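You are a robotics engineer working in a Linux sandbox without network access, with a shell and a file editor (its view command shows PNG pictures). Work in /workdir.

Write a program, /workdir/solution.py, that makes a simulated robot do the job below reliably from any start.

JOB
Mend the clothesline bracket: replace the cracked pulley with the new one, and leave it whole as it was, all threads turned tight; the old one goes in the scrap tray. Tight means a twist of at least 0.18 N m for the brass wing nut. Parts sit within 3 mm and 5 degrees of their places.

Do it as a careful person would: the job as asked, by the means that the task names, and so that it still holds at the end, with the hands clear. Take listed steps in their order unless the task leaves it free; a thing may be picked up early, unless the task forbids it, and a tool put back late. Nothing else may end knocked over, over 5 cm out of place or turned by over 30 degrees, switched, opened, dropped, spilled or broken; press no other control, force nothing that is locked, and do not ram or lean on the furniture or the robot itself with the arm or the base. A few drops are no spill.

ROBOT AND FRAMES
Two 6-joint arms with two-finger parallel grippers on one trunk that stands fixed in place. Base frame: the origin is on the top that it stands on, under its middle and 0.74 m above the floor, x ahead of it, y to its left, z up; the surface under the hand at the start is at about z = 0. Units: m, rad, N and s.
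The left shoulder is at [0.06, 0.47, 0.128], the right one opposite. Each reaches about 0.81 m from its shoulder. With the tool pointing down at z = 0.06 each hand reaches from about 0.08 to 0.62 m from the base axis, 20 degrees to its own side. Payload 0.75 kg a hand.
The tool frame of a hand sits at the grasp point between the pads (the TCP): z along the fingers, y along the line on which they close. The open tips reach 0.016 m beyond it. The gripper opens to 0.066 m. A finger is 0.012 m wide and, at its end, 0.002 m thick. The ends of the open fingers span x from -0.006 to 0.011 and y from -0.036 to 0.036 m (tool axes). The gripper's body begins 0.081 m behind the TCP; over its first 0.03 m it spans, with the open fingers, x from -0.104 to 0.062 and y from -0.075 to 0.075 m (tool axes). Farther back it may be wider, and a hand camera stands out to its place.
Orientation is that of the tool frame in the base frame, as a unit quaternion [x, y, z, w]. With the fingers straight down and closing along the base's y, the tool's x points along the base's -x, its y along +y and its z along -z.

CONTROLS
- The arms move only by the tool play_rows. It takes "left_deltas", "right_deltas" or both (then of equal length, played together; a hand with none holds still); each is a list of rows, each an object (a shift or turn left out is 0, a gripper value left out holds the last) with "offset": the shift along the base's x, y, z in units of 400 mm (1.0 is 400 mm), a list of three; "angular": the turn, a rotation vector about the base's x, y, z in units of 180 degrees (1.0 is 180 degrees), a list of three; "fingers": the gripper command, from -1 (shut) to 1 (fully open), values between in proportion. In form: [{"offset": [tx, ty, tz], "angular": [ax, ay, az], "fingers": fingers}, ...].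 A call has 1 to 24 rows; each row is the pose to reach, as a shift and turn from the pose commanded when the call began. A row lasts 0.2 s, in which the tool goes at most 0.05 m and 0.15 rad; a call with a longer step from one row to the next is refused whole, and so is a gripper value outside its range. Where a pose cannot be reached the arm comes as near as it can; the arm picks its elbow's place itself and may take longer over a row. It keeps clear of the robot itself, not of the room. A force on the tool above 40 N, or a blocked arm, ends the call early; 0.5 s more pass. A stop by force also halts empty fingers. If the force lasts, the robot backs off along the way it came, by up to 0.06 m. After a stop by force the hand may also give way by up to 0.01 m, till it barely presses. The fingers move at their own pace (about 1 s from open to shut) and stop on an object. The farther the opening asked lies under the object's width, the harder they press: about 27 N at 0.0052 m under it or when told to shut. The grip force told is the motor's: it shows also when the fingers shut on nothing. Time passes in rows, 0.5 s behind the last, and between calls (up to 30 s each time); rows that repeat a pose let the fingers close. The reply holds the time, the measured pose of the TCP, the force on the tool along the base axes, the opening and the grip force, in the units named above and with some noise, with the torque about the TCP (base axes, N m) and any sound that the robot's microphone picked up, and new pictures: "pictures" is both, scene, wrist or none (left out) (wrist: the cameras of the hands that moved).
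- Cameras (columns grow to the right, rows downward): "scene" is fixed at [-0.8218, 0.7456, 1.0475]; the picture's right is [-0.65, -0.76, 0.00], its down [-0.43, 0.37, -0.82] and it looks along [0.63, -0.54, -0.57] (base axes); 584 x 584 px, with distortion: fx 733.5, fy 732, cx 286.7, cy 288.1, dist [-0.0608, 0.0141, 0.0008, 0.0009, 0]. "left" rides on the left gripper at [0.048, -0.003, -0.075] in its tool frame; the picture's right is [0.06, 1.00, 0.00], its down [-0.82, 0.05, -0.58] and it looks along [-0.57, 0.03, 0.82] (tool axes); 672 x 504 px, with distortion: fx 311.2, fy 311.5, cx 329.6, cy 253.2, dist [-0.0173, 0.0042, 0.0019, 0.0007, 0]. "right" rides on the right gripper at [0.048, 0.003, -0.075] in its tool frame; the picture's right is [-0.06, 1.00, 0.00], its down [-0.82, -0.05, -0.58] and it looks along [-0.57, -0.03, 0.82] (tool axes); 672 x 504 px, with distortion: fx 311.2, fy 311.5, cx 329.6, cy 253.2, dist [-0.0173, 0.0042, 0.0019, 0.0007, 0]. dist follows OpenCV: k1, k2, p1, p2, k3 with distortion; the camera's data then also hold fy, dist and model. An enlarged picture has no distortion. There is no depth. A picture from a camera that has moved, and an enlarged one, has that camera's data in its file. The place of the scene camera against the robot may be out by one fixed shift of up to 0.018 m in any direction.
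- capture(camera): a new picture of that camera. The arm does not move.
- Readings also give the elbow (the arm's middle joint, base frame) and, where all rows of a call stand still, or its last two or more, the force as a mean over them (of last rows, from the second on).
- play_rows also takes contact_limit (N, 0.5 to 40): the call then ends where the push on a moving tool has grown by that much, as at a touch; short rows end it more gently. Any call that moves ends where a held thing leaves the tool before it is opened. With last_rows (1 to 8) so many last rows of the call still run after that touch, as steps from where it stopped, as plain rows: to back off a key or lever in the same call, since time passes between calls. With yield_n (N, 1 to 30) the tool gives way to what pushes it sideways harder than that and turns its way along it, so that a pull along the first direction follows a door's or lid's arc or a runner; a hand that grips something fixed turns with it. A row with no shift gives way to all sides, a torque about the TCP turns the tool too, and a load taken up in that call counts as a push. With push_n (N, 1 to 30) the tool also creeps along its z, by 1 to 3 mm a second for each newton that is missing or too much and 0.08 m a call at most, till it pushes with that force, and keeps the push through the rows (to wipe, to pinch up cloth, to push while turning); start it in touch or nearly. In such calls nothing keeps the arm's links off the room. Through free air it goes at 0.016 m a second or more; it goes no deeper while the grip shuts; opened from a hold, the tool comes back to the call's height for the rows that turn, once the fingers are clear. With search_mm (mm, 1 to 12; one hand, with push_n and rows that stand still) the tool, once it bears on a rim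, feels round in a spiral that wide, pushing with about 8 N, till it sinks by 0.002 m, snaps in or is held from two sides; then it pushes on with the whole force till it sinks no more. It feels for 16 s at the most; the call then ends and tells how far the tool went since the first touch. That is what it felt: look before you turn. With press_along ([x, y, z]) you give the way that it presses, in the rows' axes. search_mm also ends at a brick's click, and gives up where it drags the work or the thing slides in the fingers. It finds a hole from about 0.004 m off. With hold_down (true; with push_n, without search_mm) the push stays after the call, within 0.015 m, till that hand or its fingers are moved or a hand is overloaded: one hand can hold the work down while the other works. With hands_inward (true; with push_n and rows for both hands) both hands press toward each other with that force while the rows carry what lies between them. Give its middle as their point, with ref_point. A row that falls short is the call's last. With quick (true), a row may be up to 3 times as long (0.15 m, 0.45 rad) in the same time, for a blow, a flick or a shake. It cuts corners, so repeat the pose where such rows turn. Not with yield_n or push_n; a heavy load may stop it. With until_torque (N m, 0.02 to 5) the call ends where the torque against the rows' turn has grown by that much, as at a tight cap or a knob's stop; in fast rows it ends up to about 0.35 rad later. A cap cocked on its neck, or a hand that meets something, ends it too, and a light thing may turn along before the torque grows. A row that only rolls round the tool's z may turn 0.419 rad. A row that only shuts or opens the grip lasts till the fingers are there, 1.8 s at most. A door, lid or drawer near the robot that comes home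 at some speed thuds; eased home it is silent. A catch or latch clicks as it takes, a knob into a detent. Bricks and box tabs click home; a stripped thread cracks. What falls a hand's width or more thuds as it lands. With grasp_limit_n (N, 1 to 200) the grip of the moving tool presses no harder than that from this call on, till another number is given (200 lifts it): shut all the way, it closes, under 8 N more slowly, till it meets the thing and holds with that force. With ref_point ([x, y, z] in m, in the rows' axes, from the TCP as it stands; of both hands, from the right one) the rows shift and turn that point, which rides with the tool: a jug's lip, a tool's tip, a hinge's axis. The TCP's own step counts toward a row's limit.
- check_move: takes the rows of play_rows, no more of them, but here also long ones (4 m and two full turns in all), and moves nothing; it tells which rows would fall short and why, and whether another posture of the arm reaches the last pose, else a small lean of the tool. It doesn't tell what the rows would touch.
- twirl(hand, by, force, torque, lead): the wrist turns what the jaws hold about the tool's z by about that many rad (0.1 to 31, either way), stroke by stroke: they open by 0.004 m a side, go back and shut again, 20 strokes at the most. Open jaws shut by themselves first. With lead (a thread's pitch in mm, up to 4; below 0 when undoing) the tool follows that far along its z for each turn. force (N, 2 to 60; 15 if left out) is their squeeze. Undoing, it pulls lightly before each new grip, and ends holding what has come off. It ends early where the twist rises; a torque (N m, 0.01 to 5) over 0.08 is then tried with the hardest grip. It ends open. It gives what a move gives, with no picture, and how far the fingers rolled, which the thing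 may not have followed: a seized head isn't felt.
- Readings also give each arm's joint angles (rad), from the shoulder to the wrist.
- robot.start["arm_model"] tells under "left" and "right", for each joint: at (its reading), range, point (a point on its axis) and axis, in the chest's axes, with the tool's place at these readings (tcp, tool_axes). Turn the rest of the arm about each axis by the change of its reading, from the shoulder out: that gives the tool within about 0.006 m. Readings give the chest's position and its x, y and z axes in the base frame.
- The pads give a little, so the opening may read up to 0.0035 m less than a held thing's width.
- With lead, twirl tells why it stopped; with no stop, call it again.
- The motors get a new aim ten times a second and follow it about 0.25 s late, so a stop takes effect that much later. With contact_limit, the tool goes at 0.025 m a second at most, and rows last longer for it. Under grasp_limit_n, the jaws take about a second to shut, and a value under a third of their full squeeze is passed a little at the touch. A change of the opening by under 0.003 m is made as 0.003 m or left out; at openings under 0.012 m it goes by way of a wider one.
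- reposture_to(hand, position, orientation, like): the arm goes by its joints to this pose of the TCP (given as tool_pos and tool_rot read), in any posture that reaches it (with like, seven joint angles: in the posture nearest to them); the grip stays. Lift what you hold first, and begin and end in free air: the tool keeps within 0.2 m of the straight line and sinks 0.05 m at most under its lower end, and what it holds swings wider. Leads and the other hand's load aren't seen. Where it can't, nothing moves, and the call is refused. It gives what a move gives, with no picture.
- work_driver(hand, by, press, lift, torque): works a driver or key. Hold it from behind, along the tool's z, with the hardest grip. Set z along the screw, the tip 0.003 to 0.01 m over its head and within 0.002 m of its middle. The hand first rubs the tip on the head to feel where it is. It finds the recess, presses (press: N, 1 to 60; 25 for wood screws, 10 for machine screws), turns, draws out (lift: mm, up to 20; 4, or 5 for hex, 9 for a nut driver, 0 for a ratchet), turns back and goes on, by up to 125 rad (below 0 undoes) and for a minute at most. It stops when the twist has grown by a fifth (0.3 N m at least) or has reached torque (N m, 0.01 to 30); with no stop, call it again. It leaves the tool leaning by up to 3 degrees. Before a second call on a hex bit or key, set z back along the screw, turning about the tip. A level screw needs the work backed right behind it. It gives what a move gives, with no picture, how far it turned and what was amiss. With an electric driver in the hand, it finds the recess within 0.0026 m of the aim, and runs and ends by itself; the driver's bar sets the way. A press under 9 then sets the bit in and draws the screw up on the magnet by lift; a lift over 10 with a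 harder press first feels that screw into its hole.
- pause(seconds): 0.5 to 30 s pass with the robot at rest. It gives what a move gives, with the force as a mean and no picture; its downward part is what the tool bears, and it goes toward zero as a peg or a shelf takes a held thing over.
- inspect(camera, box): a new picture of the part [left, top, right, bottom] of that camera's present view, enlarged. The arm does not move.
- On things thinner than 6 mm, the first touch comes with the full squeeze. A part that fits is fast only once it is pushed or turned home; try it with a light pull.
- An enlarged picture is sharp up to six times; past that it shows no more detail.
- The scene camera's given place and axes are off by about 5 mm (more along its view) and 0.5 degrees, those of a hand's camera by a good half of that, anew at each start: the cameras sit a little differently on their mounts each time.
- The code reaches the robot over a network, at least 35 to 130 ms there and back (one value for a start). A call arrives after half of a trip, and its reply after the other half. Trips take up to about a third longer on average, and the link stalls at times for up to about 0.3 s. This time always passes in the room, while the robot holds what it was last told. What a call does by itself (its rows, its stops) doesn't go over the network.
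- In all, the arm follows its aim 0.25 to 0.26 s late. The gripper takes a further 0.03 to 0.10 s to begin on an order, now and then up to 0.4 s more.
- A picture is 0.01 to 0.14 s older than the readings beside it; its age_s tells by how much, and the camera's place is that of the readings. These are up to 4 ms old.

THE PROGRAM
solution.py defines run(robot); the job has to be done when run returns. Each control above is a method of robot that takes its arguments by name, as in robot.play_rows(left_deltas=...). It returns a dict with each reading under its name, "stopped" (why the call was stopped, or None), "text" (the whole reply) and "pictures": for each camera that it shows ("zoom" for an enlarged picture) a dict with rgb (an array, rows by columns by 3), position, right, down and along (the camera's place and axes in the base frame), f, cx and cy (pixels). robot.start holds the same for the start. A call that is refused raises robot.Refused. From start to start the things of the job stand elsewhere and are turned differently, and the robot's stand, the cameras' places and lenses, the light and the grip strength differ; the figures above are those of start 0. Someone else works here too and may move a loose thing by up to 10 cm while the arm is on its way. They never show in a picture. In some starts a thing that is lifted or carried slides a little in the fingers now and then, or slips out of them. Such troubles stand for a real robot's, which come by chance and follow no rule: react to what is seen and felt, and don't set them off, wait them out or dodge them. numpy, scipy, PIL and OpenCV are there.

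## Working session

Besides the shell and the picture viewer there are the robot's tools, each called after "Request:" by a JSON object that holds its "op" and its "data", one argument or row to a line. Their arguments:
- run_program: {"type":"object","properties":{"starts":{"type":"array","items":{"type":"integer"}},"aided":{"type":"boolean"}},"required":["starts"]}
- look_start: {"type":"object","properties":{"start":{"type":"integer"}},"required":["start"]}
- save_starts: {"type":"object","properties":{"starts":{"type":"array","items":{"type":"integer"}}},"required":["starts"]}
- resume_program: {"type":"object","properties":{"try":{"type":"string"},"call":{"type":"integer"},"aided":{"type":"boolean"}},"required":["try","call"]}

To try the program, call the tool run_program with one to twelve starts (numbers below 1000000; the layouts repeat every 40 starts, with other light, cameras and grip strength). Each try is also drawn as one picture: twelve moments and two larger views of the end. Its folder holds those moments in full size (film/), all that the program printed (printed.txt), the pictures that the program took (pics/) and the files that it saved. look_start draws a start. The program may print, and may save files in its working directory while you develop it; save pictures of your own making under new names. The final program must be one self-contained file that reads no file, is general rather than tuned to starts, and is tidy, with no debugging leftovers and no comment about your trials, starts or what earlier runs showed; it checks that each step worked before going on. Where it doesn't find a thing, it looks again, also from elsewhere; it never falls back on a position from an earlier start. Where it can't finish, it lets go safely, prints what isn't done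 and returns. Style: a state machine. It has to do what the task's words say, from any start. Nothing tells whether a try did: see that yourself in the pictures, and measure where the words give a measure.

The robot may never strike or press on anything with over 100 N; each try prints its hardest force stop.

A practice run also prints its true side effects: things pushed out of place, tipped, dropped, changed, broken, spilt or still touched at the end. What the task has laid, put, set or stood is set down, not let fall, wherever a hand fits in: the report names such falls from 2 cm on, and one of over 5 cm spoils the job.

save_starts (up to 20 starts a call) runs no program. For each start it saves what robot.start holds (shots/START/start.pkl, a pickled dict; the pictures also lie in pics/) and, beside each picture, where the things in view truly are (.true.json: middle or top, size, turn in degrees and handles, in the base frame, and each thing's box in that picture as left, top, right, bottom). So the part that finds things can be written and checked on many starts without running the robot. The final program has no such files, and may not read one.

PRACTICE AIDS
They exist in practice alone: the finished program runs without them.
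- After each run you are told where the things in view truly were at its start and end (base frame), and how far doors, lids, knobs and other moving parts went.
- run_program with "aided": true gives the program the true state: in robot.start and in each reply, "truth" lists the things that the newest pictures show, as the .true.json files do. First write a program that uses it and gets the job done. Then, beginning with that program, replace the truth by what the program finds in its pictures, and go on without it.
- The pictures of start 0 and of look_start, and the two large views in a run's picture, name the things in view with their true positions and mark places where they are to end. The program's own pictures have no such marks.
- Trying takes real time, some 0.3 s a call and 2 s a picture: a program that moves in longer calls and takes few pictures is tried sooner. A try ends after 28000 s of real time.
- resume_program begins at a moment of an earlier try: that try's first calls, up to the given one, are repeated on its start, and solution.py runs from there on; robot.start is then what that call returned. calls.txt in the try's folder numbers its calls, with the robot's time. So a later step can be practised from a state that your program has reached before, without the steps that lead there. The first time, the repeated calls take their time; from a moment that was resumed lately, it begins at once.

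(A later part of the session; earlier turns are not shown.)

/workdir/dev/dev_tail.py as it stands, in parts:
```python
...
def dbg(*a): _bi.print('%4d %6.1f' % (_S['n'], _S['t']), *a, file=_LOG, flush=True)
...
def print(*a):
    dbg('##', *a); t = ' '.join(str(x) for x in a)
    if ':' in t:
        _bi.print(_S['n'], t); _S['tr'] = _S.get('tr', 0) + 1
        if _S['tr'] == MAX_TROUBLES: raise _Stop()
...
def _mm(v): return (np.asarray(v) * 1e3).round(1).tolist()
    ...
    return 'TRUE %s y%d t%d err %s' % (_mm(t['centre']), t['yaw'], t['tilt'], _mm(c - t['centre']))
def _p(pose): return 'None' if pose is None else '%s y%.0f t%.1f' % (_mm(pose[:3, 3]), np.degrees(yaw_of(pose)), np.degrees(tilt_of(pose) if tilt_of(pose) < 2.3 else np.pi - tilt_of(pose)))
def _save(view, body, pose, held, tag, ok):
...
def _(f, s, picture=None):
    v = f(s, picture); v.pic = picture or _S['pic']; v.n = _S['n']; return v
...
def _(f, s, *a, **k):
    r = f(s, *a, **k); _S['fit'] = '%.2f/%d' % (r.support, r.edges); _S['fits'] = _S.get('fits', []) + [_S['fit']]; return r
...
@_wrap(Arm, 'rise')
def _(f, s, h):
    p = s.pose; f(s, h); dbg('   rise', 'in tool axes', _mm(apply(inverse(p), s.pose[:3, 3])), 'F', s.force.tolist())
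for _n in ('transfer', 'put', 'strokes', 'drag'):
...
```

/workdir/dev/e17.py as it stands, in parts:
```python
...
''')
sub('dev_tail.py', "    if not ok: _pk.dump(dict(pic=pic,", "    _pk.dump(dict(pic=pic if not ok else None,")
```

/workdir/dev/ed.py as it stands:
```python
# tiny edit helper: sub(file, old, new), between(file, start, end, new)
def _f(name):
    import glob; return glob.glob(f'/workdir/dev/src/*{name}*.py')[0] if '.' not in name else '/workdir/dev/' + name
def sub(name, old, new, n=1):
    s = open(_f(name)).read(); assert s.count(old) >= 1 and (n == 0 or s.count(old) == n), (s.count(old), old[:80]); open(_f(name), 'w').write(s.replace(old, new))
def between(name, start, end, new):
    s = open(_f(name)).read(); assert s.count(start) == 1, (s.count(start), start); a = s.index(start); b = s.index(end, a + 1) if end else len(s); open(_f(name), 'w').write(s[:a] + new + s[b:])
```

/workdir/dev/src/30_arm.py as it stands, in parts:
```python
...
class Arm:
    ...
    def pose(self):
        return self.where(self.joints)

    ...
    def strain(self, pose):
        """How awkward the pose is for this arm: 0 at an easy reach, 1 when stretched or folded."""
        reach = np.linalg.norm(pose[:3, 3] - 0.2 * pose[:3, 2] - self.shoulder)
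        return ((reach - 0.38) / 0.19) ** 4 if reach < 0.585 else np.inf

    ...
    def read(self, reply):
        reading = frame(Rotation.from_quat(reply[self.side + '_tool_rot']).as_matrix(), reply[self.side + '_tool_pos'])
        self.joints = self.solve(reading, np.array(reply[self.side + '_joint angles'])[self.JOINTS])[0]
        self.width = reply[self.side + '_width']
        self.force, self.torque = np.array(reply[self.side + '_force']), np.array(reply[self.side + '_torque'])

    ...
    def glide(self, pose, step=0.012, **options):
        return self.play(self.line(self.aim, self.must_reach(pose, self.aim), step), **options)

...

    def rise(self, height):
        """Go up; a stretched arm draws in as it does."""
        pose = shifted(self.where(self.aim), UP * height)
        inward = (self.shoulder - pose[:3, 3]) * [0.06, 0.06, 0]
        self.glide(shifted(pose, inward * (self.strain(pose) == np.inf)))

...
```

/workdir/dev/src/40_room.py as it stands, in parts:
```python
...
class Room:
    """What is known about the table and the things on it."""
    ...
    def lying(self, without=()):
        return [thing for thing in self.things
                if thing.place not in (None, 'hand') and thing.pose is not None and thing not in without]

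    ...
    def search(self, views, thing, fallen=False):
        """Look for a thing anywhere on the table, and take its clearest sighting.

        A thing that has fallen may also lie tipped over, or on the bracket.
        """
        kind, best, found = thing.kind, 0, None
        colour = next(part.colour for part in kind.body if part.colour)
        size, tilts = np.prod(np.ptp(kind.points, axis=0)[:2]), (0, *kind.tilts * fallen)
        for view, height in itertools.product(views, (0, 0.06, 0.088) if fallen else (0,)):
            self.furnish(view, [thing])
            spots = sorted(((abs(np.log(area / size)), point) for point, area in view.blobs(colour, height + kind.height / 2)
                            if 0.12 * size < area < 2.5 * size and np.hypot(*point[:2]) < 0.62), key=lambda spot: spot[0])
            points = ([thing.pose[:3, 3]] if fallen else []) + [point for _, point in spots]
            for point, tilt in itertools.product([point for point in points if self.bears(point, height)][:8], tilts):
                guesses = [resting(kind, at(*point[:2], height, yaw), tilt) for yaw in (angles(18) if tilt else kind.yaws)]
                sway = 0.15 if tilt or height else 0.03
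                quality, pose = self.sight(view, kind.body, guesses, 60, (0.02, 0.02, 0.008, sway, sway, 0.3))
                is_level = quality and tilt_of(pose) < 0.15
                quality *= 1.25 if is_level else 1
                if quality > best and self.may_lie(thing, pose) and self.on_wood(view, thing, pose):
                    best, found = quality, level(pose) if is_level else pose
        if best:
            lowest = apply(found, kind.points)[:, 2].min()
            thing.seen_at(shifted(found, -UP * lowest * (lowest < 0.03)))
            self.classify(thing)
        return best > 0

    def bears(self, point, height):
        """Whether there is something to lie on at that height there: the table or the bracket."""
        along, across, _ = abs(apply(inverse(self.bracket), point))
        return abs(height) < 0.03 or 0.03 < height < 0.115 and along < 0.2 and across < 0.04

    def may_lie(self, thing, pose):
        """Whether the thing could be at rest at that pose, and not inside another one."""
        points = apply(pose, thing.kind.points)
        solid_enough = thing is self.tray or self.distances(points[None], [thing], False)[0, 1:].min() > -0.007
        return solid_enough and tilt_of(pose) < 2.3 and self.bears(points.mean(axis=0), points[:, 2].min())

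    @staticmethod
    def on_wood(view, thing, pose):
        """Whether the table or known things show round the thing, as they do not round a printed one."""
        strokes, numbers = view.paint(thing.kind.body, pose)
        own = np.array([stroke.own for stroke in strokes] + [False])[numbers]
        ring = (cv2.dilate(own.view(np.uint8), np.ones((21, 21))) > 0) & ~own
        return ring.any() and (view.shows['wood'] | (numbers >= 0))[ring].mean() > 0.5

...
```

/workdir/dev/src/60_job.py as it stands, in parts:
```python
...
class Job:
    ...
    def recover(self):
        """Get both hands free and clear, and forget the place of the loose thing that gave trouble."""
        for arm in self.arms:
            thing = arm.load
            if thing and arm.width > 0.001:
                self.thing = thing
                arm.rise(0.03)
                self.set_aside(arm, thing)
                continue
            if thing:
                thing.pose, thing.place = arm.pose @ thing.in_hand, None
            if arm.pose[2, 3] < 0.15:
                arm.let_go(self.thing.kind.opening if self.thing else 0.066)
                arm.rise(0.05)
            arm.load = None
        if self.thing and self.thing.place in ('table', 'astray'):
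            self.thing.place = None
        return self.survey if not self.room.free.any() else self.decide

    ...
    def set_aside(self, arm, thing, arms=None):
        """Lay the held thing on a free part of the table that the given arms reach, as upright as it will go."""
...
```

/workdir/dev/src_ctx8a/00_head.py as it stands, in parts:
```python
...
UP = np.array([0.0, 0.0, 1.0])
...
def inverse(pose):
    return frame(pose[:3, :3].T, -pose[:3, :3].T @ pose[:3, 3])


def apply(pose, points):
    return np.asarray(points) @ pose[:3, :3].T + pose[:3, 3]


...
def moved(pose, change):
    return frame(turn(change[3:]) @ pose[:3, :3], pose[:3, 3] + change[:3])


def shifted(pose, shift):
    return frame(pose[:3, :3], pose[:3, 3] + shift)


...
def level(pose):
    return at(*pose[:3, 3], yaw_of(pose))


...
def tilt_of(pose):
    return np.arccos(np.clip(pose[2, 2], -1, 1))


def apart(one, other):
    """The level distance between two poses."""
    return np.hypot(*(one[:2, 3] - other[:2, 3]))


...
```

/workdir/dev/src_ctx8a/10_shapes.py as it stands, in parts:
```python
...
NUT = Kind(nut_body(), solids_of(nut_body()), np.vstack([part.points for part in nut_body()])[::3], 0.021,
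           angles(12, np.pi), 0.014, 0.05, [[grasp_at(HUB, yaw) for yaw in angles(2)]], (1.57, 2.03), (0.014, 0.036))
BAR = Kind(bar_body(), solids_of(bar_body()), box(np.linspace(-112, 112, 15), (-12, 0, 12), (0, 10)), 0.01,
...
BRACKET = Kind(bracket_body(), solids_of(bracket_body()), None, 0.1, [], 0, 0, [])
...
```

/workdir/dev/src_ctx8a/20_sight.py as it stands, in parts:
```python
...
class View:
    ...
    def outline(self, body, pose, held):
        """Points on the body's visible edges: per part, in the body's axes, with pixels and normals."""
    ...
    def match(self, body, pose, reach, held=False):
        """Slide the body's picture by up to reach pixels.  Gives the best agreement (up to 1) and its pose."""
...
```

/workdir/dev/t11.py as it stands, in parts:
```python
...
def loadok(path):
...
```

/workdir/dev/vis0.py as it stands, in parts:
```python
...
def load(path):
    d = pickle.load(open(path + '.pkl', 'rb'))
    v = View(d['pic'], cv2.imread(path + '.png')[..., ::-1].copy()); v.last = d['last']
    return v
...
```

```bash
cd /workdir; L() { awk -v a=$2 -v b=$3 '$1>=a && $1<=b' runs/$1/dbg.txt | grep -v -E 'check:|route|align|settle|rise' | cut -c1-200; }; L 034_start42 162 190; echo; L 034_start42 375 394; echo; L 034_start45 175 195; L 034_start45 300 330;  L 034_start45 845 926 | head -50
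```

```text
 162  334.4 ## unscrew: DROPPED the wing nut
 164  337.2 ## find wing nut
 168  341.6   search wing nut True seat 0.21/8 [200.3, -194.2, 90.7] y-86 t0.0 TRUE [195.0, -195.0, 105.0] y96 t0 err [5.3, 0.8, -3.8]
 174  355.6   search wing nut True seat 0.25/9 [201.1, -193.5, 90.4] y-84 t0.0 TRUE [195.0, -195.0, 105.0] y96 t0 err [6.1, 1.5, -4.1]
 174  355.6 ## unscrew wing nut
 175  355.6  plan strokes right 2.71 [201.8, -194.2, 108.0] y179 t0.0 [0. 0. 1.] 0.5s
 180  369.6   follow wing nut True ['0.86/64', '0.86/63'] [200.2, -194.1, 91.0] y-86 t0.6 d [-0.9, -0.6, 0.6] tool [2.3, 0.2, 98.1] TRUE [195.0, -195.0, 105.0] y96 t0 err [5.1, 1.0, -3.5]
 183  375.4   follow wing nut True ['0.98/96', '0.98/95'] [199.4, -194.0, 94.7] y-85 t0.1 d [-0.8, 0.1, 3.6] tool [4.3, -0.8, 42.3] TRUE [195.0, -195.0, 105.0] y96 t0 err [4.4, 1.0, 0.2]
 185  379.4   follow wing nut True ['0.99/111', '0.99/111'] [199.4, -193.6, 95.2] y-85 t0.2 d [-0.0, 0.4, 0.5] tool [3.5, -2.7, 19.7] TRUE [195.0, -195.0, 105.0] y96 t0 err [4.4, 1.4, 0.7]
 187  385.5    play right 23 {} [209.5, -189.2, 117.9] F [-0.3, -2.4, 0.9] Tz 0.08 w 0.0 ['stopped in row 16 (right hand): the held thing left the tool; the commanded pose is now the measured one']
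 187  385.5 ## unscrew: the right arm fell short: stopped in row 16 (right hand): the held thing left the tool; the commanded pose is now the measured one
 189  388.7 ## unscrew wing nut
 190  388.7  plan strokes right 2.71 [201.7, -194.2, 108.0] y179 t0.0 [0. 0. 1.] 0.4s

 375  787.8   search wing nut True astray 0.13/16 [308.3, -4.5, 5.9] y-176 t59.1 TRUE [290.0, -17.0, 15.0] y-164 t156 err [15.7, 3.9, -3.7]
 381  807.7   search wing nut False astray 0.09/9 [308.3, -4.5, 5.9] y-176 t59.1 TRUE [290.0, -17.0, 15.0] y-164 t156 err [15.7, 3.9, -3.7]
 381  807.7   follow wing nut False ['0.29/18', '0.29/19'] [308.3, -4.5, 5.9] y-176 t59.1 d [0.0, 0.0, 0.0] tool [-6.9, -0.2, 110.7] TRUE [290.0, -17.0, 15.0] y-164 t156 err [15.7, 3.9, -3.7]
 388  826.1   search wing nut True astray 0.33/17 [209.6, -23.2, 84.9] y-109 t0.0 TRUE [290.0, -17.0, 15.0] y-164 t156 err [-80.4, -6.2, 80.4]
 394  842.2   search wing nut True table 0.42/22 [300.7, -15.6, 0.0] y-168 t0.0 TRUE [290.0, -17.0, 15.0] y-164 t156 err [10.7, 1.4, -4.5]
 394  842.2 ## lay_aside keeper bar
 394  842.2 bracket [201.4, -104.0, 0.0] y89 t0.0 [array([-0.0095,  0.0081, -0.0395,  0.014 ,  0.0129,  0.099 , -0.0001, -0.0003,  0.0007]), array([-0.0357,  0.0029, -0.0065,  0.0283,  0.0237, -0.0384

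 177  357.7  plan transfer right 11.78 [185.4, -247.1, 87.4] y120 t13.9 [0. 0. 1.] 0.3s
 177  357.7  plan rake none 0.0s
 180  373.8   follow wing nut False ['0.53/52', '0.50/50'] [193.2, -259.0, 75.3] y-150 t104.3 d [0.0, 0.0, 0.0] tool [12.1, 3.8, 87.0] TRUE [188.0, -252.0, 64.0] y32 t80 err [-0.4, 1.5, 8.7]
 180  373.8   search wing nut True astray 0.40/37 [195.0, -258.1, 64.0] y-145 t84.6 TRUE [188.0, -252.0, 64.0] y32 t80 err [0.5, 2.1, 1.0]
 180  373.8 ## lay_aside wing nut
 185  373.8  plan transfer right 10.23 [187.7, -249.0, 79.3] y125 t0.0 [0. 0. 1.] 0.3s
 185  373.8  plan rake none 0.0s
 188  387.1   follow wing nut True ['0.96/80', '0.93/76'] [195.8, -257.6, 65.2] y-145 t83.2 d [0.9, 0.5, 1.2] tool [-9.7, 1.0, 90.6] TRUE [188.0, -252.0, 64.0] y32 t80 err [1.2, 2.4, 2.4]
 191  395.1   follow wing nut True ['0.93/97', '0.93/99'] [195.5, -257.8, 63.5] y-145 t84.1 d [-0.3, -0.2, -1.6] tool [-12.4, -0.8, 45.4] TRUE [188.0, -252.0, 64.0] y32 t80 err [0.9, 2.3, 0.6]
 193  399.4   follow wing nut True ['0.92/119', '0.92/119'] [195.7, -258.0, 62.4] y-145 t84.9 d [0.2, -0.3, -1.2] tool [-11.4, -1.0, 16.0] TRUE [188.0, -252.0, 64.0] y32 t80 err [1.2, 2.2, -0.7]
 194  401.5 ## lay_aside: the fingers missed the wing nut (opening 0.0126)
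 303  629.6   search wing nut True astray 0.24/17 [52.5, -261.7, 9.9] y-82 t109.5 TRUE [46.0, -265.0, 6.0] y97 t116 err [-3.3, 1.9, 0.4]
 307  648.0   search wing nut True astray 0.31/19 [214.3, -187.6, 86.1] y-109 t68.3 TRUE [195.0, -15.0, 99.0] y-90 t0 err [10.3, -168.8, -9.0]
 307  648.0 ## lay_aside wing nut
 314  648.0  plan transfer right 9.38 [195.0, -180.1, 102.8] y-19 t27.9 [0. 0. 1.] 0.3s
 314  648.0  plan rake none 0.0s
 318  666.6   follow wing nut False ['0.00/0', '0.13/9'] [214.3, -187.6, 86.1] y-109 t68.3 d [0.0, 0.0, 0.0] tool [-26.2, -1.7, 89.4] TRUE [195.0, -15.0, 99.0] y-90 t0 err [10.3, -168.8, -9.0]
 318  666.6   search wing nut False astray 0.17/14 [214.3, -187.6, 86.1] y-109 t68.3 TRUE [195.0, -15.0, 99.0] y-90 t0 err [10.3, -168.8, -9.0]
 318  666.6 ## lay_aside: the wing nut is not where it was
 318  666.6 ## find wing nut
 323  684.9   search wing nut False None 0.00/0 [214.3, -187.6, 86.1] y-109 t68.3 TRUE [195.0, -15.0, 99.0] y-90 t0 err [10.3, -168.8, -9.0]
 323  684.9   follow wing nut False ['0.00/0', '0.19/14', '0.15/11'] [214.3, -187.6, 86.1] y-109 t68.3 d [0.0, 0.0, 0.0] tool [-6.7, -2.9, 107.1] TRUE [195.0, -15.0, 99.0] y-90 t0 err [10.3, -168.8, -
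 327  698.4   search wing nut True astray 0.14/11 [207.7, -219.6, 56.0] y-86 t15.3 TRUE [46.0, -265.0, 6.0] y97 t116 err [161.2, 48.2, 60.1]
 845 2126.4   search wing nut False astray 0.26/23 [194.6, -12.9, 88.2] y-89 t0.0 TRUE [195.0, -15.0, 99.0] y-90 t0 err [-0.4, 2.1, -0.3]
 845 2126.4   follow wing nut True ['1.00/29', '1.00/25'] [195.5, -12.9, 86.2] y-90 t0.9 d [0.9, -0.0, -2.0] tool [0.6, 0.4, 96.3] TRUE [195.0, -15.0, 99.0] y-90 t0 err [0.4, 2.0, -2.3]
 845 2126.4 ## lay_aside wing nut
 847 2126.4  plan transfer right 11.08 [195.2, -15.4, 106.2] y90 t0.9 [0. 0. 1.] 0.1s
 847 2126.4  plan rake none 0.0s
 850 2158.3   follow wing nut True ['0.91/31', '0.91/31'] [194.8, -13.6, 87.5] y-90 t1.5 d [-0.7, -0.7, 1.3] tool [-1.7, -6.0, 85.8] TRUE [195.0, -15.0, 99.0] y-90 t0 err [-0.3, 1.6, -1.0]
 854 2170.0   follow wing nut True ['0.88/61', '0.97/64'] [194.8, -12.6, 88.8] y-90 t0.2 d [0.0, 1.0, 1.3] tool [5.5, -1.4, 46.6] TRUE [195.0, -15.0, 99.0] y-90 t0 err [-0.3, 2.3, 0.3]
 858 2181.6   follow wing nut True ['0.96/79', '1.00/73'] [194.7, -12.2, 89.2] y-90 t0.7 d [-0.1, 0.4, 0.4] tool [2.3, -1.4, 22.0] TRUE [195.0, -15.0, 99.0] y-90 t0 err [-0.3, 2.6, 0.7]
 861 2189.2   follow wing nut True ['0.99/74', '0.96/76'] [194.7, -12.3, 89.2] y-90 t0.3 d [0.0, -0.1, 0.0] tool [1.8, -1.7, 19.8] TRUE [195.0, -15.0, 99.0] y-90 t0 err [-0.3, 2.7, 0.7]
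 863 2193.5    play right 9 {'contact_limit': 22} [192.5, -15.3, 115.4] F [1.9, 6.0, 4.6] Tz -0.01 w 0.0054 ['stopped in row 6 (right hand): the force on the tool changed by as much as was asked; the 
 863 2193.5 ## lay_aside: the wing nut slipped in the fingers
 864 2194.7    play right 3 {} [192.4, -15.0, 115.6] F [-0.2, -0.4, -34.6] Tz -0.03 w 0.0054 
 865 2194.7  plan put right 0.51 [95.8, -75.6, 19.9] y180 t0.9 [0. 0. 1.] 0.2s
 867 2197.6    play right 2 {} [193.1, -14.4, 123.6] F [0.9, 1.3, 2.4] Tz 0.04 w 0.0 ['stopped in row 2 (right hand): the force on the tool passed its limit at 44 N (the readings are from after the']
 867 2197.6 ## recover: the wing nut slipped in the fingers
 869 2200.9 ## find wing nut
 873 2205.5   search wing nut False None 0.19/18 [193.3, -14.4, 105.7] y-90 t3.0 TRUE [195.0, -15.0, 99.0] y-90 t0 err [-1.6, 1.1, 17.2]
 873 2205.5   follow wing nut True ['0.98/44', '0.92/36'] [194.2, -12.7, 90.1] y-90 t0.2 d [0.9, 1.7, -15.6] tool [-4.4, 5.7, 92.6] TRUE [195.0, -15.0, 99.0] y-90 t0 err [-0.8, 2.2, 1.6]
 877 2236.4   search wing nut False astray 0.26/18 [194.2, -12.7, 90.1] y-90 t0.2 TRUE [195.0, -15.0, 99.0] y-90 t0 err [-0.8, 2.2, 1.6]
 877 2236.4   follow wing nut True ['0.88/29', '0.85/29'] [194.9, -12.8, 86.8] y-91 t0.7 d [0.7, -0.0, -3.3] tool [-3.3, 0.9, 97.5] TRUE [195.0, -15.0, 99.0] y-90 t0 err [0.1, 2.3, -1.7]
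 877 2236.4 ## lay_aside wing nut
 879 2236.4  plan transfer right 10.48 [195.2, -15.0, 106.8] y89 t0.7 [0. 0. 1.] 0.1s
 879 2236.4  plan rake none 0.0s
 882 2259.1   follow wing nut True ['0.89/48', '0.91/58'] [194.7, -13.5, 87.7] y-90 t1.6 d [-0.2, -0.7, 0.9] tool [-0.3, 1.7, 81.7] TRUE [195.0, -15.0, 99.0] y-90 t0 err [-0.3, 1.8, -0.8]
 886 2271.0   follow wing nut True ['0.90/52', '0.90/52'] [194.8, -13.8, 87.8] y-90 t4.6 d [0.1, -0.3, 0.1] tool [2.9, -0.6, 48.0] TRUE [195.0, -15.0, 99.0] y-90 t0 err [-0.2, 2.0, -0.7]
 890 2282.4   follow wing nut True ['1.00/77', '1.00/77'] [194.8, -12.4, 88.7] y-90 t0.4 d [-0.1, 1.4, 0.9] tool [2.4, -0.1, 19.0] TRUE [195.0, -15.0, 99.0] y-90 t0 err [-0.3, 2.5, 0.2]
 893 2290.0   follow wing nut True ['1.00/74', '0.86/48'] [194.7, -12.3, 89.5] y-90 t1.4 d [-0.0, 0.2, 0.9] tool [2.8, -0.8, 19.3] TRUE [195.0, -15.0, 99.0] y-90 t0 err [-0.2, 3.0, 1.0]
 895 2294.1    play right 9 {'contact_limit': 22} [192.5, -15.0, 115.3] F [0.3, 2.8, 5.6] Tz -0.04 w 0.0054 ['stopped in row 6 (right hand): the force on the tool changed by as much as was asked; the 
 895 2294.1 ## lay_aside: the wing nut slipped in the fingers
 896 2295.4    play right 3 {} [192.4, -14.9, 115.5] F [-1.2, -2.7, -33.9] Tz -0.05 w 0.0054 
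 897 2295.4  plan put right 0.51 [97.2, -76.5, 19.2] y180 t1.9 [0. 0. 1.] 0.1s
 899 2297.9    play right 2 {} [192.5, -13.4, 123.1] F [1.6, 0.7, 2.1] Tz 0.03 w 0.0 ['stopped in row 2 (right hand): the force on the tool passed its limit at 43 N (the readings are from after the']
 899 2297.9 ## recover: the wing nut slipped in the fingers
 901 2301.1 ## find wing nut
 905 2305.8   search wing nut False None 0.30/13 [193.7, -12.2, 105.8] y-90 t3.2 TRUE [195.0, -15.0, 99.0] y-88 t0 err [-1.2, 3.4, 17.2]
 905 2305.8   follow wing nut True ['0.79/46', '0.91/31'] [194.5, -12.7, 89.1] y-88 t0.6 d [0.9, -0.5, -16.6] tool [-2.3, 4.5, 97.8] TRUE [195.0, -15.0, 99.0] y-88 t0 err [-0.6, 2.3, 0.6]
 909 2327.7   search wing nut False astray 0.34/21 [194.5, -12.7, 89.1] y-88 t0.6 TRUE [195.0, -15.0, 99.0] y-88 t0 err [-0.6, 2.3, 0.6]
 909 2327.7   follow wing nut True ['1.00/26', '0.88/44'] [194.4, -13.0, 88.5] y-89 t2.2 d [-0.2, -0.4, -0.6] tool [-0.8, 1.1, 92.7] TRUE [195.0, -15.0, 99.0] y-88 t0 err [-0.5, 2.3, 0.0]
 909 2327.7 ## lay_aside wing nut
 911 2327.7  plan transfer right 9.27 [194.6, -14.6, 108.6] y91 t2.2 [0. 0. 1.] 0.1s
 911 2327.7  plan rake none 0.0s
 914 2349.7   follow wing nut True ['0.88/38', '0.86/38'] [194.9, -13.0, 89.7] y-89 t3.3 d [0.5, 0.1, 1.2] tool [7.0, -0.8, 88.7] TRUE [195.0, -15.0, 99.0] y-88 t0 err [-0.2, 2.6, 1.2]
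 918 2361.2   follow wing nut True ['0.95/54', '0.92/54'] [194.9, -13.4, 87.9] y-88 t1.8 d [0.0, -0.4, -1.8] tool [3.6, -1.9, 47.9] TRUE [195.0, -15.0, 99.0] y-88 t0 err [-0.2, 2.0, -0.6]
 920 2365.8   follow wing nut True ['0.99/66', '0.99/66'] [194.7, -12.2, 89.1] y-88 t0.8 d [-0.2, 1.2, 1.2] tool [4.3, -1.2, 18.6] TRUE [195.0, -15.0, 99.0] y-88 t0 err [-0.3, 2.7, 0.6]
 922 2369.9    play right 9 {'contact_limit': 22} [192.7, -16.4, 115.7] F [1.4, 2.6, 5.8] Tz 0.0 w 0.0054 ['stopped in row 6 (right hand): the force on the tool changed by as much as was asked; the co
 922 2369.9 ## lay_aside: the wing nut slipped in the fingers
 923 2371.1    play right 3 {} [192.6, -16.3, 115.8] F [0.4, -1.1, -29.2] Tz 0.0 w 0.0054 
 924 2371.1  plan put right 0.51 [97.3, -77.2, 18.8] y180 t2.8 [0. 0. 1.] 0.2s
 926 2374.0    play right 2 {} [192.8, -16.1, 116.2] F [2.0, 6.4, 6.2] Tz 0.04 w 0.0054 ['stopped in row 2 (right hand): the force on the tool passed its limit at 45 N (the readings are from after the
 926 2374.0 ## recover: the right arm fell short: stopped in row 2 (right hand): the force on the tool passed its limit at 45 N (the readings are from after the stop); the commanded pose is now the me
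```

```bash
cd /workdir; cat > dev/t16.py <<'E'
# quality of accepted searches, true and false
exec(open('/workdir/dev/t11.py').read().split("if __name__")[0])
import re
R = []
for run in sorted(glob.glob('/workdir/runs/03[234]_*')):
    for l in open(run + '/dbg.txt'):
        m = re.match(r'\s*(\d+) .*search wing nut True (\w+) .* t([\d.]+) TRUE .* t(\d+) err (\[.*\])', l)
        if not m: continue
        f = run[14:] + '/v%04d_search' % int(m.group(1))
        if not os.path.exists('/workdir/runs/' + f + '.pkl'): continue
        v, body, where, held, d = loadok(f)
        fit = v.fit(NUT.body, lambda x: moved(where, x), np.diag([.01, .01, .008, .1, .1, .2]))
        v.below = []; n = sum(len(t[1]) for t in v.outline(NUT.body, moved(where, fit.values), False))
        R.append((np.linalg.norm(eval(m.group(5))) < 28, np.linalg.norm(where[:3, 3] - v.pose[:3, 3]), fit.support, fit.edges, n, where[2, 3], float(m.group(3)), int(m.group(4)), f))
pickle.dump(R, open('/tmp/R.pkl', 'wb'))
for r in R:
    if not r[0]: print('FALSE d%.2f sup %.2f edges %d of %d z %.3f t%.0f' % r[1:7], r[8])
T = [r for r in R if r[0]]
for lo, hi in ((0, .21), (.21, 1)):
    A = np.array([[r[2], r[3], r[3] / max(r[4], 1)] for r in T if lo < r[1] < hi]); print('TRUE', lo, len(A), np.percentile(A, [0, 3, 10, 50], axis=0).round(2).T.tolist())
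print([(round(r[6]), r[7], r[8][4:]) for r in T if abs(r[6] - r[7]) > 30])
E
time python3 dev/t16.py
```

```text
FALSE d0.29 sup 0.83 edges 25 of 40 z 0.071 t111 032_start49/v0298_search
FALSE d0.22 sup 0.67 edges 20 of 57 z 0.055 t14 032_start49/v0302_search
FALSE d0.25 sup 0.58 edges 14 of 52 z 0.056 t12 032_start49/v0310_search
FALSE d0.21 sup 0.56 edges 24 of 41 z 0.060 t9 032_start49/v0324_search
FALSE d0.24 sup 0.57 edges 13 of 54 z 0.056 t13 033_start42/v0169_search
FALSE d0.31 sup 0.68 edges 15 of 53 z 0.071 t108 033_start45/v0311_search
FALSE d0.27 sup 0.52 edges 22 of 50 z 0.085 t0 034_start42/v0388_search
FALSE d0.22 sup 0.46 edges 26 of 65 z 0.092 t71 034_start45/v0251_search
FALSE d0.24 sup 0.70 edges 30 of 60 z 0.086 t68 034_start45/v0307_search
FALSE d0.23 sup 0.58 edges 14 of 57 z 0.056 t15 034_start45/v0327_search
FALSE d0.21 sup 0.75 edges 15 of 26 z 0.068 t114 034_start45/v0335_search
FALSE d0.28 sup 0.65 edges 15 of 62 z 0.060 t10 034_start45/v0415_search
FALSE d0.24 sup 0.80 edges 16 of 21 z 0.058 t0 034_start45/v0483_search
FALSE d0.33 sup 0.84 edges 21 of 58 z 0.058 t10 034_start45/v0695_search
FALSE d0.25 sup 0.70 edges 14 of 23 z 0.066 t128 034_start45/v0709_search
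FALSE d0.22 sup 0.88 edges 15 of 19 z 0.066 t129 034_start45/v0808_search
FALSE d0.23 sup 0.60 edges 15 of 56 z 0.055 t13 034_start49/v0154_search
FALSE d0.30 sup 0.77 edges 27 of 43 z 0.070 t113 034_start49/v0368_search
FALSE d0.31 sup 0.91 edges 20 of 28 z 0.071 t120 034_start49/v0376_search
TRUE 0 192 [[0.59, 0.65, 0.75, 0.95], [29.0, 45.73, 55.0, 76.0], [0.4, 0.61, 0.68, 0.95]]
TRUE 0.21 163 [[0.65, 0.73, 0.83, 0.95], [13.0, 18.86, 30.2, 53.0], [0.22, 0.34, 0.68, 0.94]]
[(124, 90, 'start47/v0170_search'), (128, 90, 'start92/v0435_search'), (70, 180, 'start41/v0159_search'), (42, 180, 'start41/v0163_search'), (0, 180, 'start41/v0186_search'), (63, 180, 'start41/v0198_search'), (108, 180, 'start41/v0204_search'), (0, 180, 'start41/v0237_search'), (66, 180, 'start41/v0249_search'), (109, 180, 'start41/v0255_search'), (0, 180, 'start41/v0288_search'), (62, 180, 'start41/v0300_search'), (39, 180, 'start41/v0306_search'), (0, 180, 'start41/v0327_search'), (65, 180, 'start41/v0339_search'), (45, 180, 'start41/v0345_search'), (53, 180, 'start41/v0356_search'), (0, 180, 'start41/v0377_search'), (62, 180, 'start41/v0389_search'), (50, 180, 'start41/v0395_search'), (52, 180, 'start41/v0404_search'), (73, 180, 'start41/v0417_search'), (79, 180, 'start41/v0429_search'), (24, 180, 'start41/v0442_search'), (43, 180, 'start41/v0448_search'), (0, 156, 'start42/v0357_search'), (59, 156, 'start42/v0375_search'), (0, 156, 'start42/v0394_search'), (60, 180, 'start49/v0449_search'), (0, 180, 'start49/v0733_search'), (115, 180, 'start49/v0820_search'), (0, 180, 'start49/v0827_search'), (0, 180, 'start49/v0832_search'), (30, 180, 'start49/v0838_search'), (0, 180, 'start49/v0846_search'), (31, 180, 'start49/v0856_search'), (0, 180, 'start49/v0864_search'), (31, 180, 'start49/v0874_search'),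 (123, 180, 'start49/v0892_search'), (0, 180, 'start49/v0896_search'), (33, 180, 'start49/v0902_search'), (0, 180, 'start49/v0910_search'), (124, 90, 'start92/v0441_search')]
real	1m2.626s
user	0m56.248s
sys	0m4.633s
```

```bash
cd /workdir/dev; python3 - <<'E'
from ed import *
sub('shapes', "(1.57, 2.03), (0.014, 0.036))", "(1.57, 2.03, 3.14), (0.014, 0.036))")
sub('room', """                quality *= 1.25 if is_level else 1
                if quality > best and self.may_lie(thing, pose) and self.on_wood(view, thing, pose):
                    best, found = quality, level(pose) if is_level else pose
""", """                worth = quality * (1.2 if is_level else 1) * (height == 0 or quality > 22)     # the bracket's screws are brass too
                if worth > best and self.may_lie(thing, pose) and self.on_wood(view, thing, pose):
                    best, found = worth, level(pose) if is_level else pose
""")
sub('room', """        return solid_enough and tilt_of(pose) < 2.3 and self.bears(points.mean(axis=0), points[:, 2].min())
""", """        twin = any(other.kind is thing.kind and apart(other.pose, pose) < 0.012 for other in self.lying([thing]))
        return solid_enough and not twin and self.bears(points.mean(axis=0), points[:, 2].min())
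""")
sub('arm', """    def rise(self, height):""", """    def rise(self, height, **options):""")
sub('arm', """        self.glide(shifted(pose, inward * (self.strain(pose) == np.inf)))""", """        return self.glide(shifted(pose, inward * (self.strain(pose) == np.inf)), **options)""")
sub('job', """                self.thing = thing
                arm.rise(0.03)
                self.set_aside(arm, thing)
                continue
""", """                self.thing = thing
                if arm.rise(0.03, contact_limit=22):
                    self.set_aside(arm, thing)
                    continue
""")
sub('dev_tail.py', """def _(f, s, h):
    p = s.pose; f(s, h); dbg('   rise', 'in tool axes', _mm(apply(inverse(p), s.pose[:3, 3])), 'F', s.force.tolist())""", """def _(f, s, h, **k):
    p = s.pose; r = f(s, h, **k); dbg('   rise', 'in tool axes', _mm(apply(inverse(p), s.pose[:3, 3])), 'F', s.force.tolist()); return r""")
sub('dev_tail.py', "np.degrees(tilt_of(pose) if tilt_of(pose) < 2.3 else np.pi - tilt_of(pose)))", "np.degrees(tilt_of(pose) if tilt_of(pose) < 2.2 else tilt_of(pose) - np.pi))")
E
cat > t17.py <<'E'
# replay logged nut searches with the present code
exec(open('/workdir/dev/t11.py').read().split("if __name__")[0])
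import re
from multiprocessing import Pool
cv2.setNumThreads(1)
def one(r):
    f = r[8]; v, body, where, held, d = loadok(f); n = int(f.split('/')[1][1:5])
    l = [l for l in open('/workdir/runs/' + f.split('/')[0] + '/dbg.txt') if int(l.split()[0]) == n and 'search' in l][0]
    m = re.search(r'TRUE (\[.*?\]) y(-?\d+) t(\d+)', l); c = np.array(eval(m.group(1))) / 1e3
    room = Room([]); room.furnish = lambda *a, **k: None; room.bracket = [w for b, w in v.below if len(b) == len(BRACKET.body)][0]
    th = room.nuts[0]; th.pose = where
    for o in room.things: o.place = None
    for b, w in v.below:
        for o in room.things[1:]:
            if len(b) == len(o.kind.body) and b[-1].colour == o.kind.body[-1].colour and np.allclose(b[0].points[0], o.kind.body[0].points[0]): o.pose, o.place = w, 'table'
    t = time.time(); ok = room.search([v], th, True)
    return '%s was %s t%3.0f true t%s d%.2f -> %s' % (f, r[0], r[6], m.group(3), r[1], 't%.0f z%.0f err %.0f' % (np.degrees(tilt_of(th.pose)), th.pose[2, 3] * 1e3, 1e3 * np.linalg.norm(apply(th.pose, UP * 0.0105) - c)) if ok else 'none') + ' %.0fs' % (time.time() - t)
R = pickle.load(open('/tmp/R.pkl', 'rb')); rng = np.random.default_rng(0)
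S = [r for r in R if not r[0]][::2] + [r for r in R if r[0] and r[7] > 150][::3] + [r for r in R if r[0] and r[7] < 10][::2] + [r for r in R if r[0] and r[5] > 0.04 and r[7] > 10][::2]
with Pool() as p:
    for s in p.map(one, S, 1): print(s)
E
time python3 t17.py
```

```text
Still running in the background as job /tmp/bash_jobs.1000/5006022abbaa (pid 10104).
```

```bash
cat /tmp/bash_jobs.1000/5006022abbaa/stdout /tmp/bash_jobs.1000/5006022abbaa/stderr
```

```text
032_start49/v0298_search was False t111 true t0 d0.29 -> none 54s
032_start49/v0310_search was False t 12 true t0 d0.25 -> none 30s
033_start42/v0169_search was False t 13 true t90 d0.24 -> none 35s
034_start42/v0388_search was False t  0 true t156 d0.27 -> none 34s
034_start45/v0307_search was False t 68 true t0 d0.24 -> none 29s
034_start45/v0335_search was False t114 true t116 d0.21 -> none 11s
034_start45/v0483_search was False t  0 true t116 d0.24 -> none 10s
034_start45/v0709_search was False t128 true t0 d0.25 -> none 46s
034_start49/v0154_search was False t 13 true t90 d0.23 -> none 33s
034_start49/v0376_search was False t120 true t0 d0.31 -> none 49s
034_start41/v0159_search was True t 70 true t180 d0.32 -> t180 z21 err 7 32s
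034_start41/v0198_search was True t 63 true t180 d0.27 -> t179 z21 err 6 14s
034_start41/v0249_search was True t 66 true t180 d0.28 -> t178 z21 err 6 10s
034_start41/v0300_search was True t 62 true t180 d0.28 -> t178 z21 err 6 16s
034_start41/v0339_search was True t 65 true t180 d0.27 -> t180 z21 err 6 10s
034_start41/v0377_search was True t  0 true t180 d0.28 -> t179 z21 err 8 30s
034_start41/v0404_search was True t 52 true t180 d0.17 -> t179 z21 err 8 25s
034_start41/v0442_search was True t 24 true t180 d0.28 -> t177 z21 err 9 26s
034_start42/v0375_search was True t 59 true t156 d0.29 -> t155 z24 err 14 27s
034_start49/v0733_search was True t  0 true t180 d0.29 -> t0 z0 err 8 22s
034_start49/v0832_search was True t  0 true t180 d0.19 -> t177 z22 err 5 8s
034_start49/v0856_search was True t 31 true t180 d0.28 -> t177 z22 err 5 26s
034_start49/v0892_search was True t123 true t180 d0.26 -> t177 z22 err 5 29s
034_start49/v0910_search was True t  0 true t180 d0.19 -> t179 z21 err 6 5s
032_start41/v0288_search was True t  2 true t0 d0.19 -> t0 z89 err 8 47s
032_start45/v0159_search was True t  3 true t0 d0.19 -> t0 z89 err 6 26s
032_start92/v0189_search was True t  2 true t0 d0.20 -> none 31s
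032_start92/v0218_search was True t  6 true t0 d0.18 -> t166 z104 err 9 26s
033_start41/v0155_search was True t  0 true t0 d0.28 -> t0 z0 err 3 30s
033_start44/v0162_search was True t  0 true t0 d0.19 -> t0 z83 err 6 35s
033_start44/v0330_search was True t  0 true t0 d0.19 -> t0 z84 err 4 39s
033_start46/v0172_search was True t  0 true t0 d0.36 -> t0 z0 err 5 17s
033_start46/v0312_search was True t  0 true t0 d0.19 -> t0 z84 err 7 45s
033_start46/v0746_search was True t  0 true t0 d0.28 -> t0 z0 err 8 13s
033_start47/v0172_search was True t  0 true t0 d0.19 -> t0 z89 err 15 25s
034_start41/v0609_search was True t  0 true t0 d0.28 -> t0 z0 err 3 18s
034_start41/v0743_search was True t  0 true t0 d0.27 -> t0 z0 err 6 45s
034_start42/v0168_search was True t  0 true t0 d0.19 -> t0 z90 err 7 30s
034_start45/v0525_search was True t  0 true t0 d0.19 -> none 33s
034_start45/v0641_search was True t  0 true t0 d0.28 -> none 33s
034_start45/v0841_search was True t  0 true t0 d0.16 -> none 27s
034_start48/v0163_search was True t  0 true t0 d0.18 -> t0 z84 err 7 26s
034_start48/v0363_search was True t  0 true t0 d0.18 -> t0 z90 err 9 32s
034_start49/v0738_search was True t  0 true t0 d0.26 -> t179 z21 err 212 5s
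034_start49/v0773_search was True t  0 true t0 d0.18 -> t158 z23 err 7 9s
034_start45/v0166_search was True t 84 true t80 d0.22 -> t83 z65 err 3 16s
034_start45/v0180_search was True t 85 true t80 d0.18 -> t85 z64 err 2 16s

real	10m29.856s
user	18m47.719s
sys	0m1.506s
```

```bash
cd /workdir/dev; ls; wc -l src/*; cat build.sh
```

```text
a0.py
a1.py
am0.py
br0.py
build.sh
cal0.py
col0.py
col1.py
crops.py
dev_drop.py
dev_drop2.py
dev_tail.py
e1.py
e10.py
e11.py
e12.py
e13.py
e14.py
e15.py
e16.py
e17.py
e2.py
e3.py
e4.py
e5.py
e6.py
e7.py
e8.py
e9.py
ed.py
exp_a.py
fing.py
fr0.py
gains.pkl
kin0.py
last.sh
m0.py
m1.py
mkdrop.sh
mont.py
mounts.pkl
poses.pkl
r1.py
r2.py
rec.py
scan.py
src
src_ctx4
src_ctx6a
src_ctx7a
src_ctx8a
sup.py
t1.py
t10.py
t11.py
t12.py
t13.py
t14.py
t15.py
t16.py
t17.py
t2.py
t3.py
t4.py
t5.py
t6.py
t7.py
t8.py
t9.py
tight.py
tv.py
vis0.py
xlib.py
   95 src/00_head.py
  131 src/10_shapes.py
  215 src/20_sight.py
  225 src/30_arm.py
  273 src/40_room.py
  204 src/50_plan.py
  498 src/60_job.py
 1641 total
#!/bin/bash
# build.sh [final | SAVE_ALL level]
cd /workdir/dev
if [ "$1" = final ]; then cat src/*.py > ../solution.py; else cat src/*.py dev_tail.py | sed "s/^SAVE_ALL = 0/SAVE_ALL = ${1:-0}/; s/^MAX_TROUBLES = 5/MAX_TROUBLES = ${2:-5}/" > ../solution.py; fi
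python3 -m py_compile ../solution.py && wc -l ../solution.py
```

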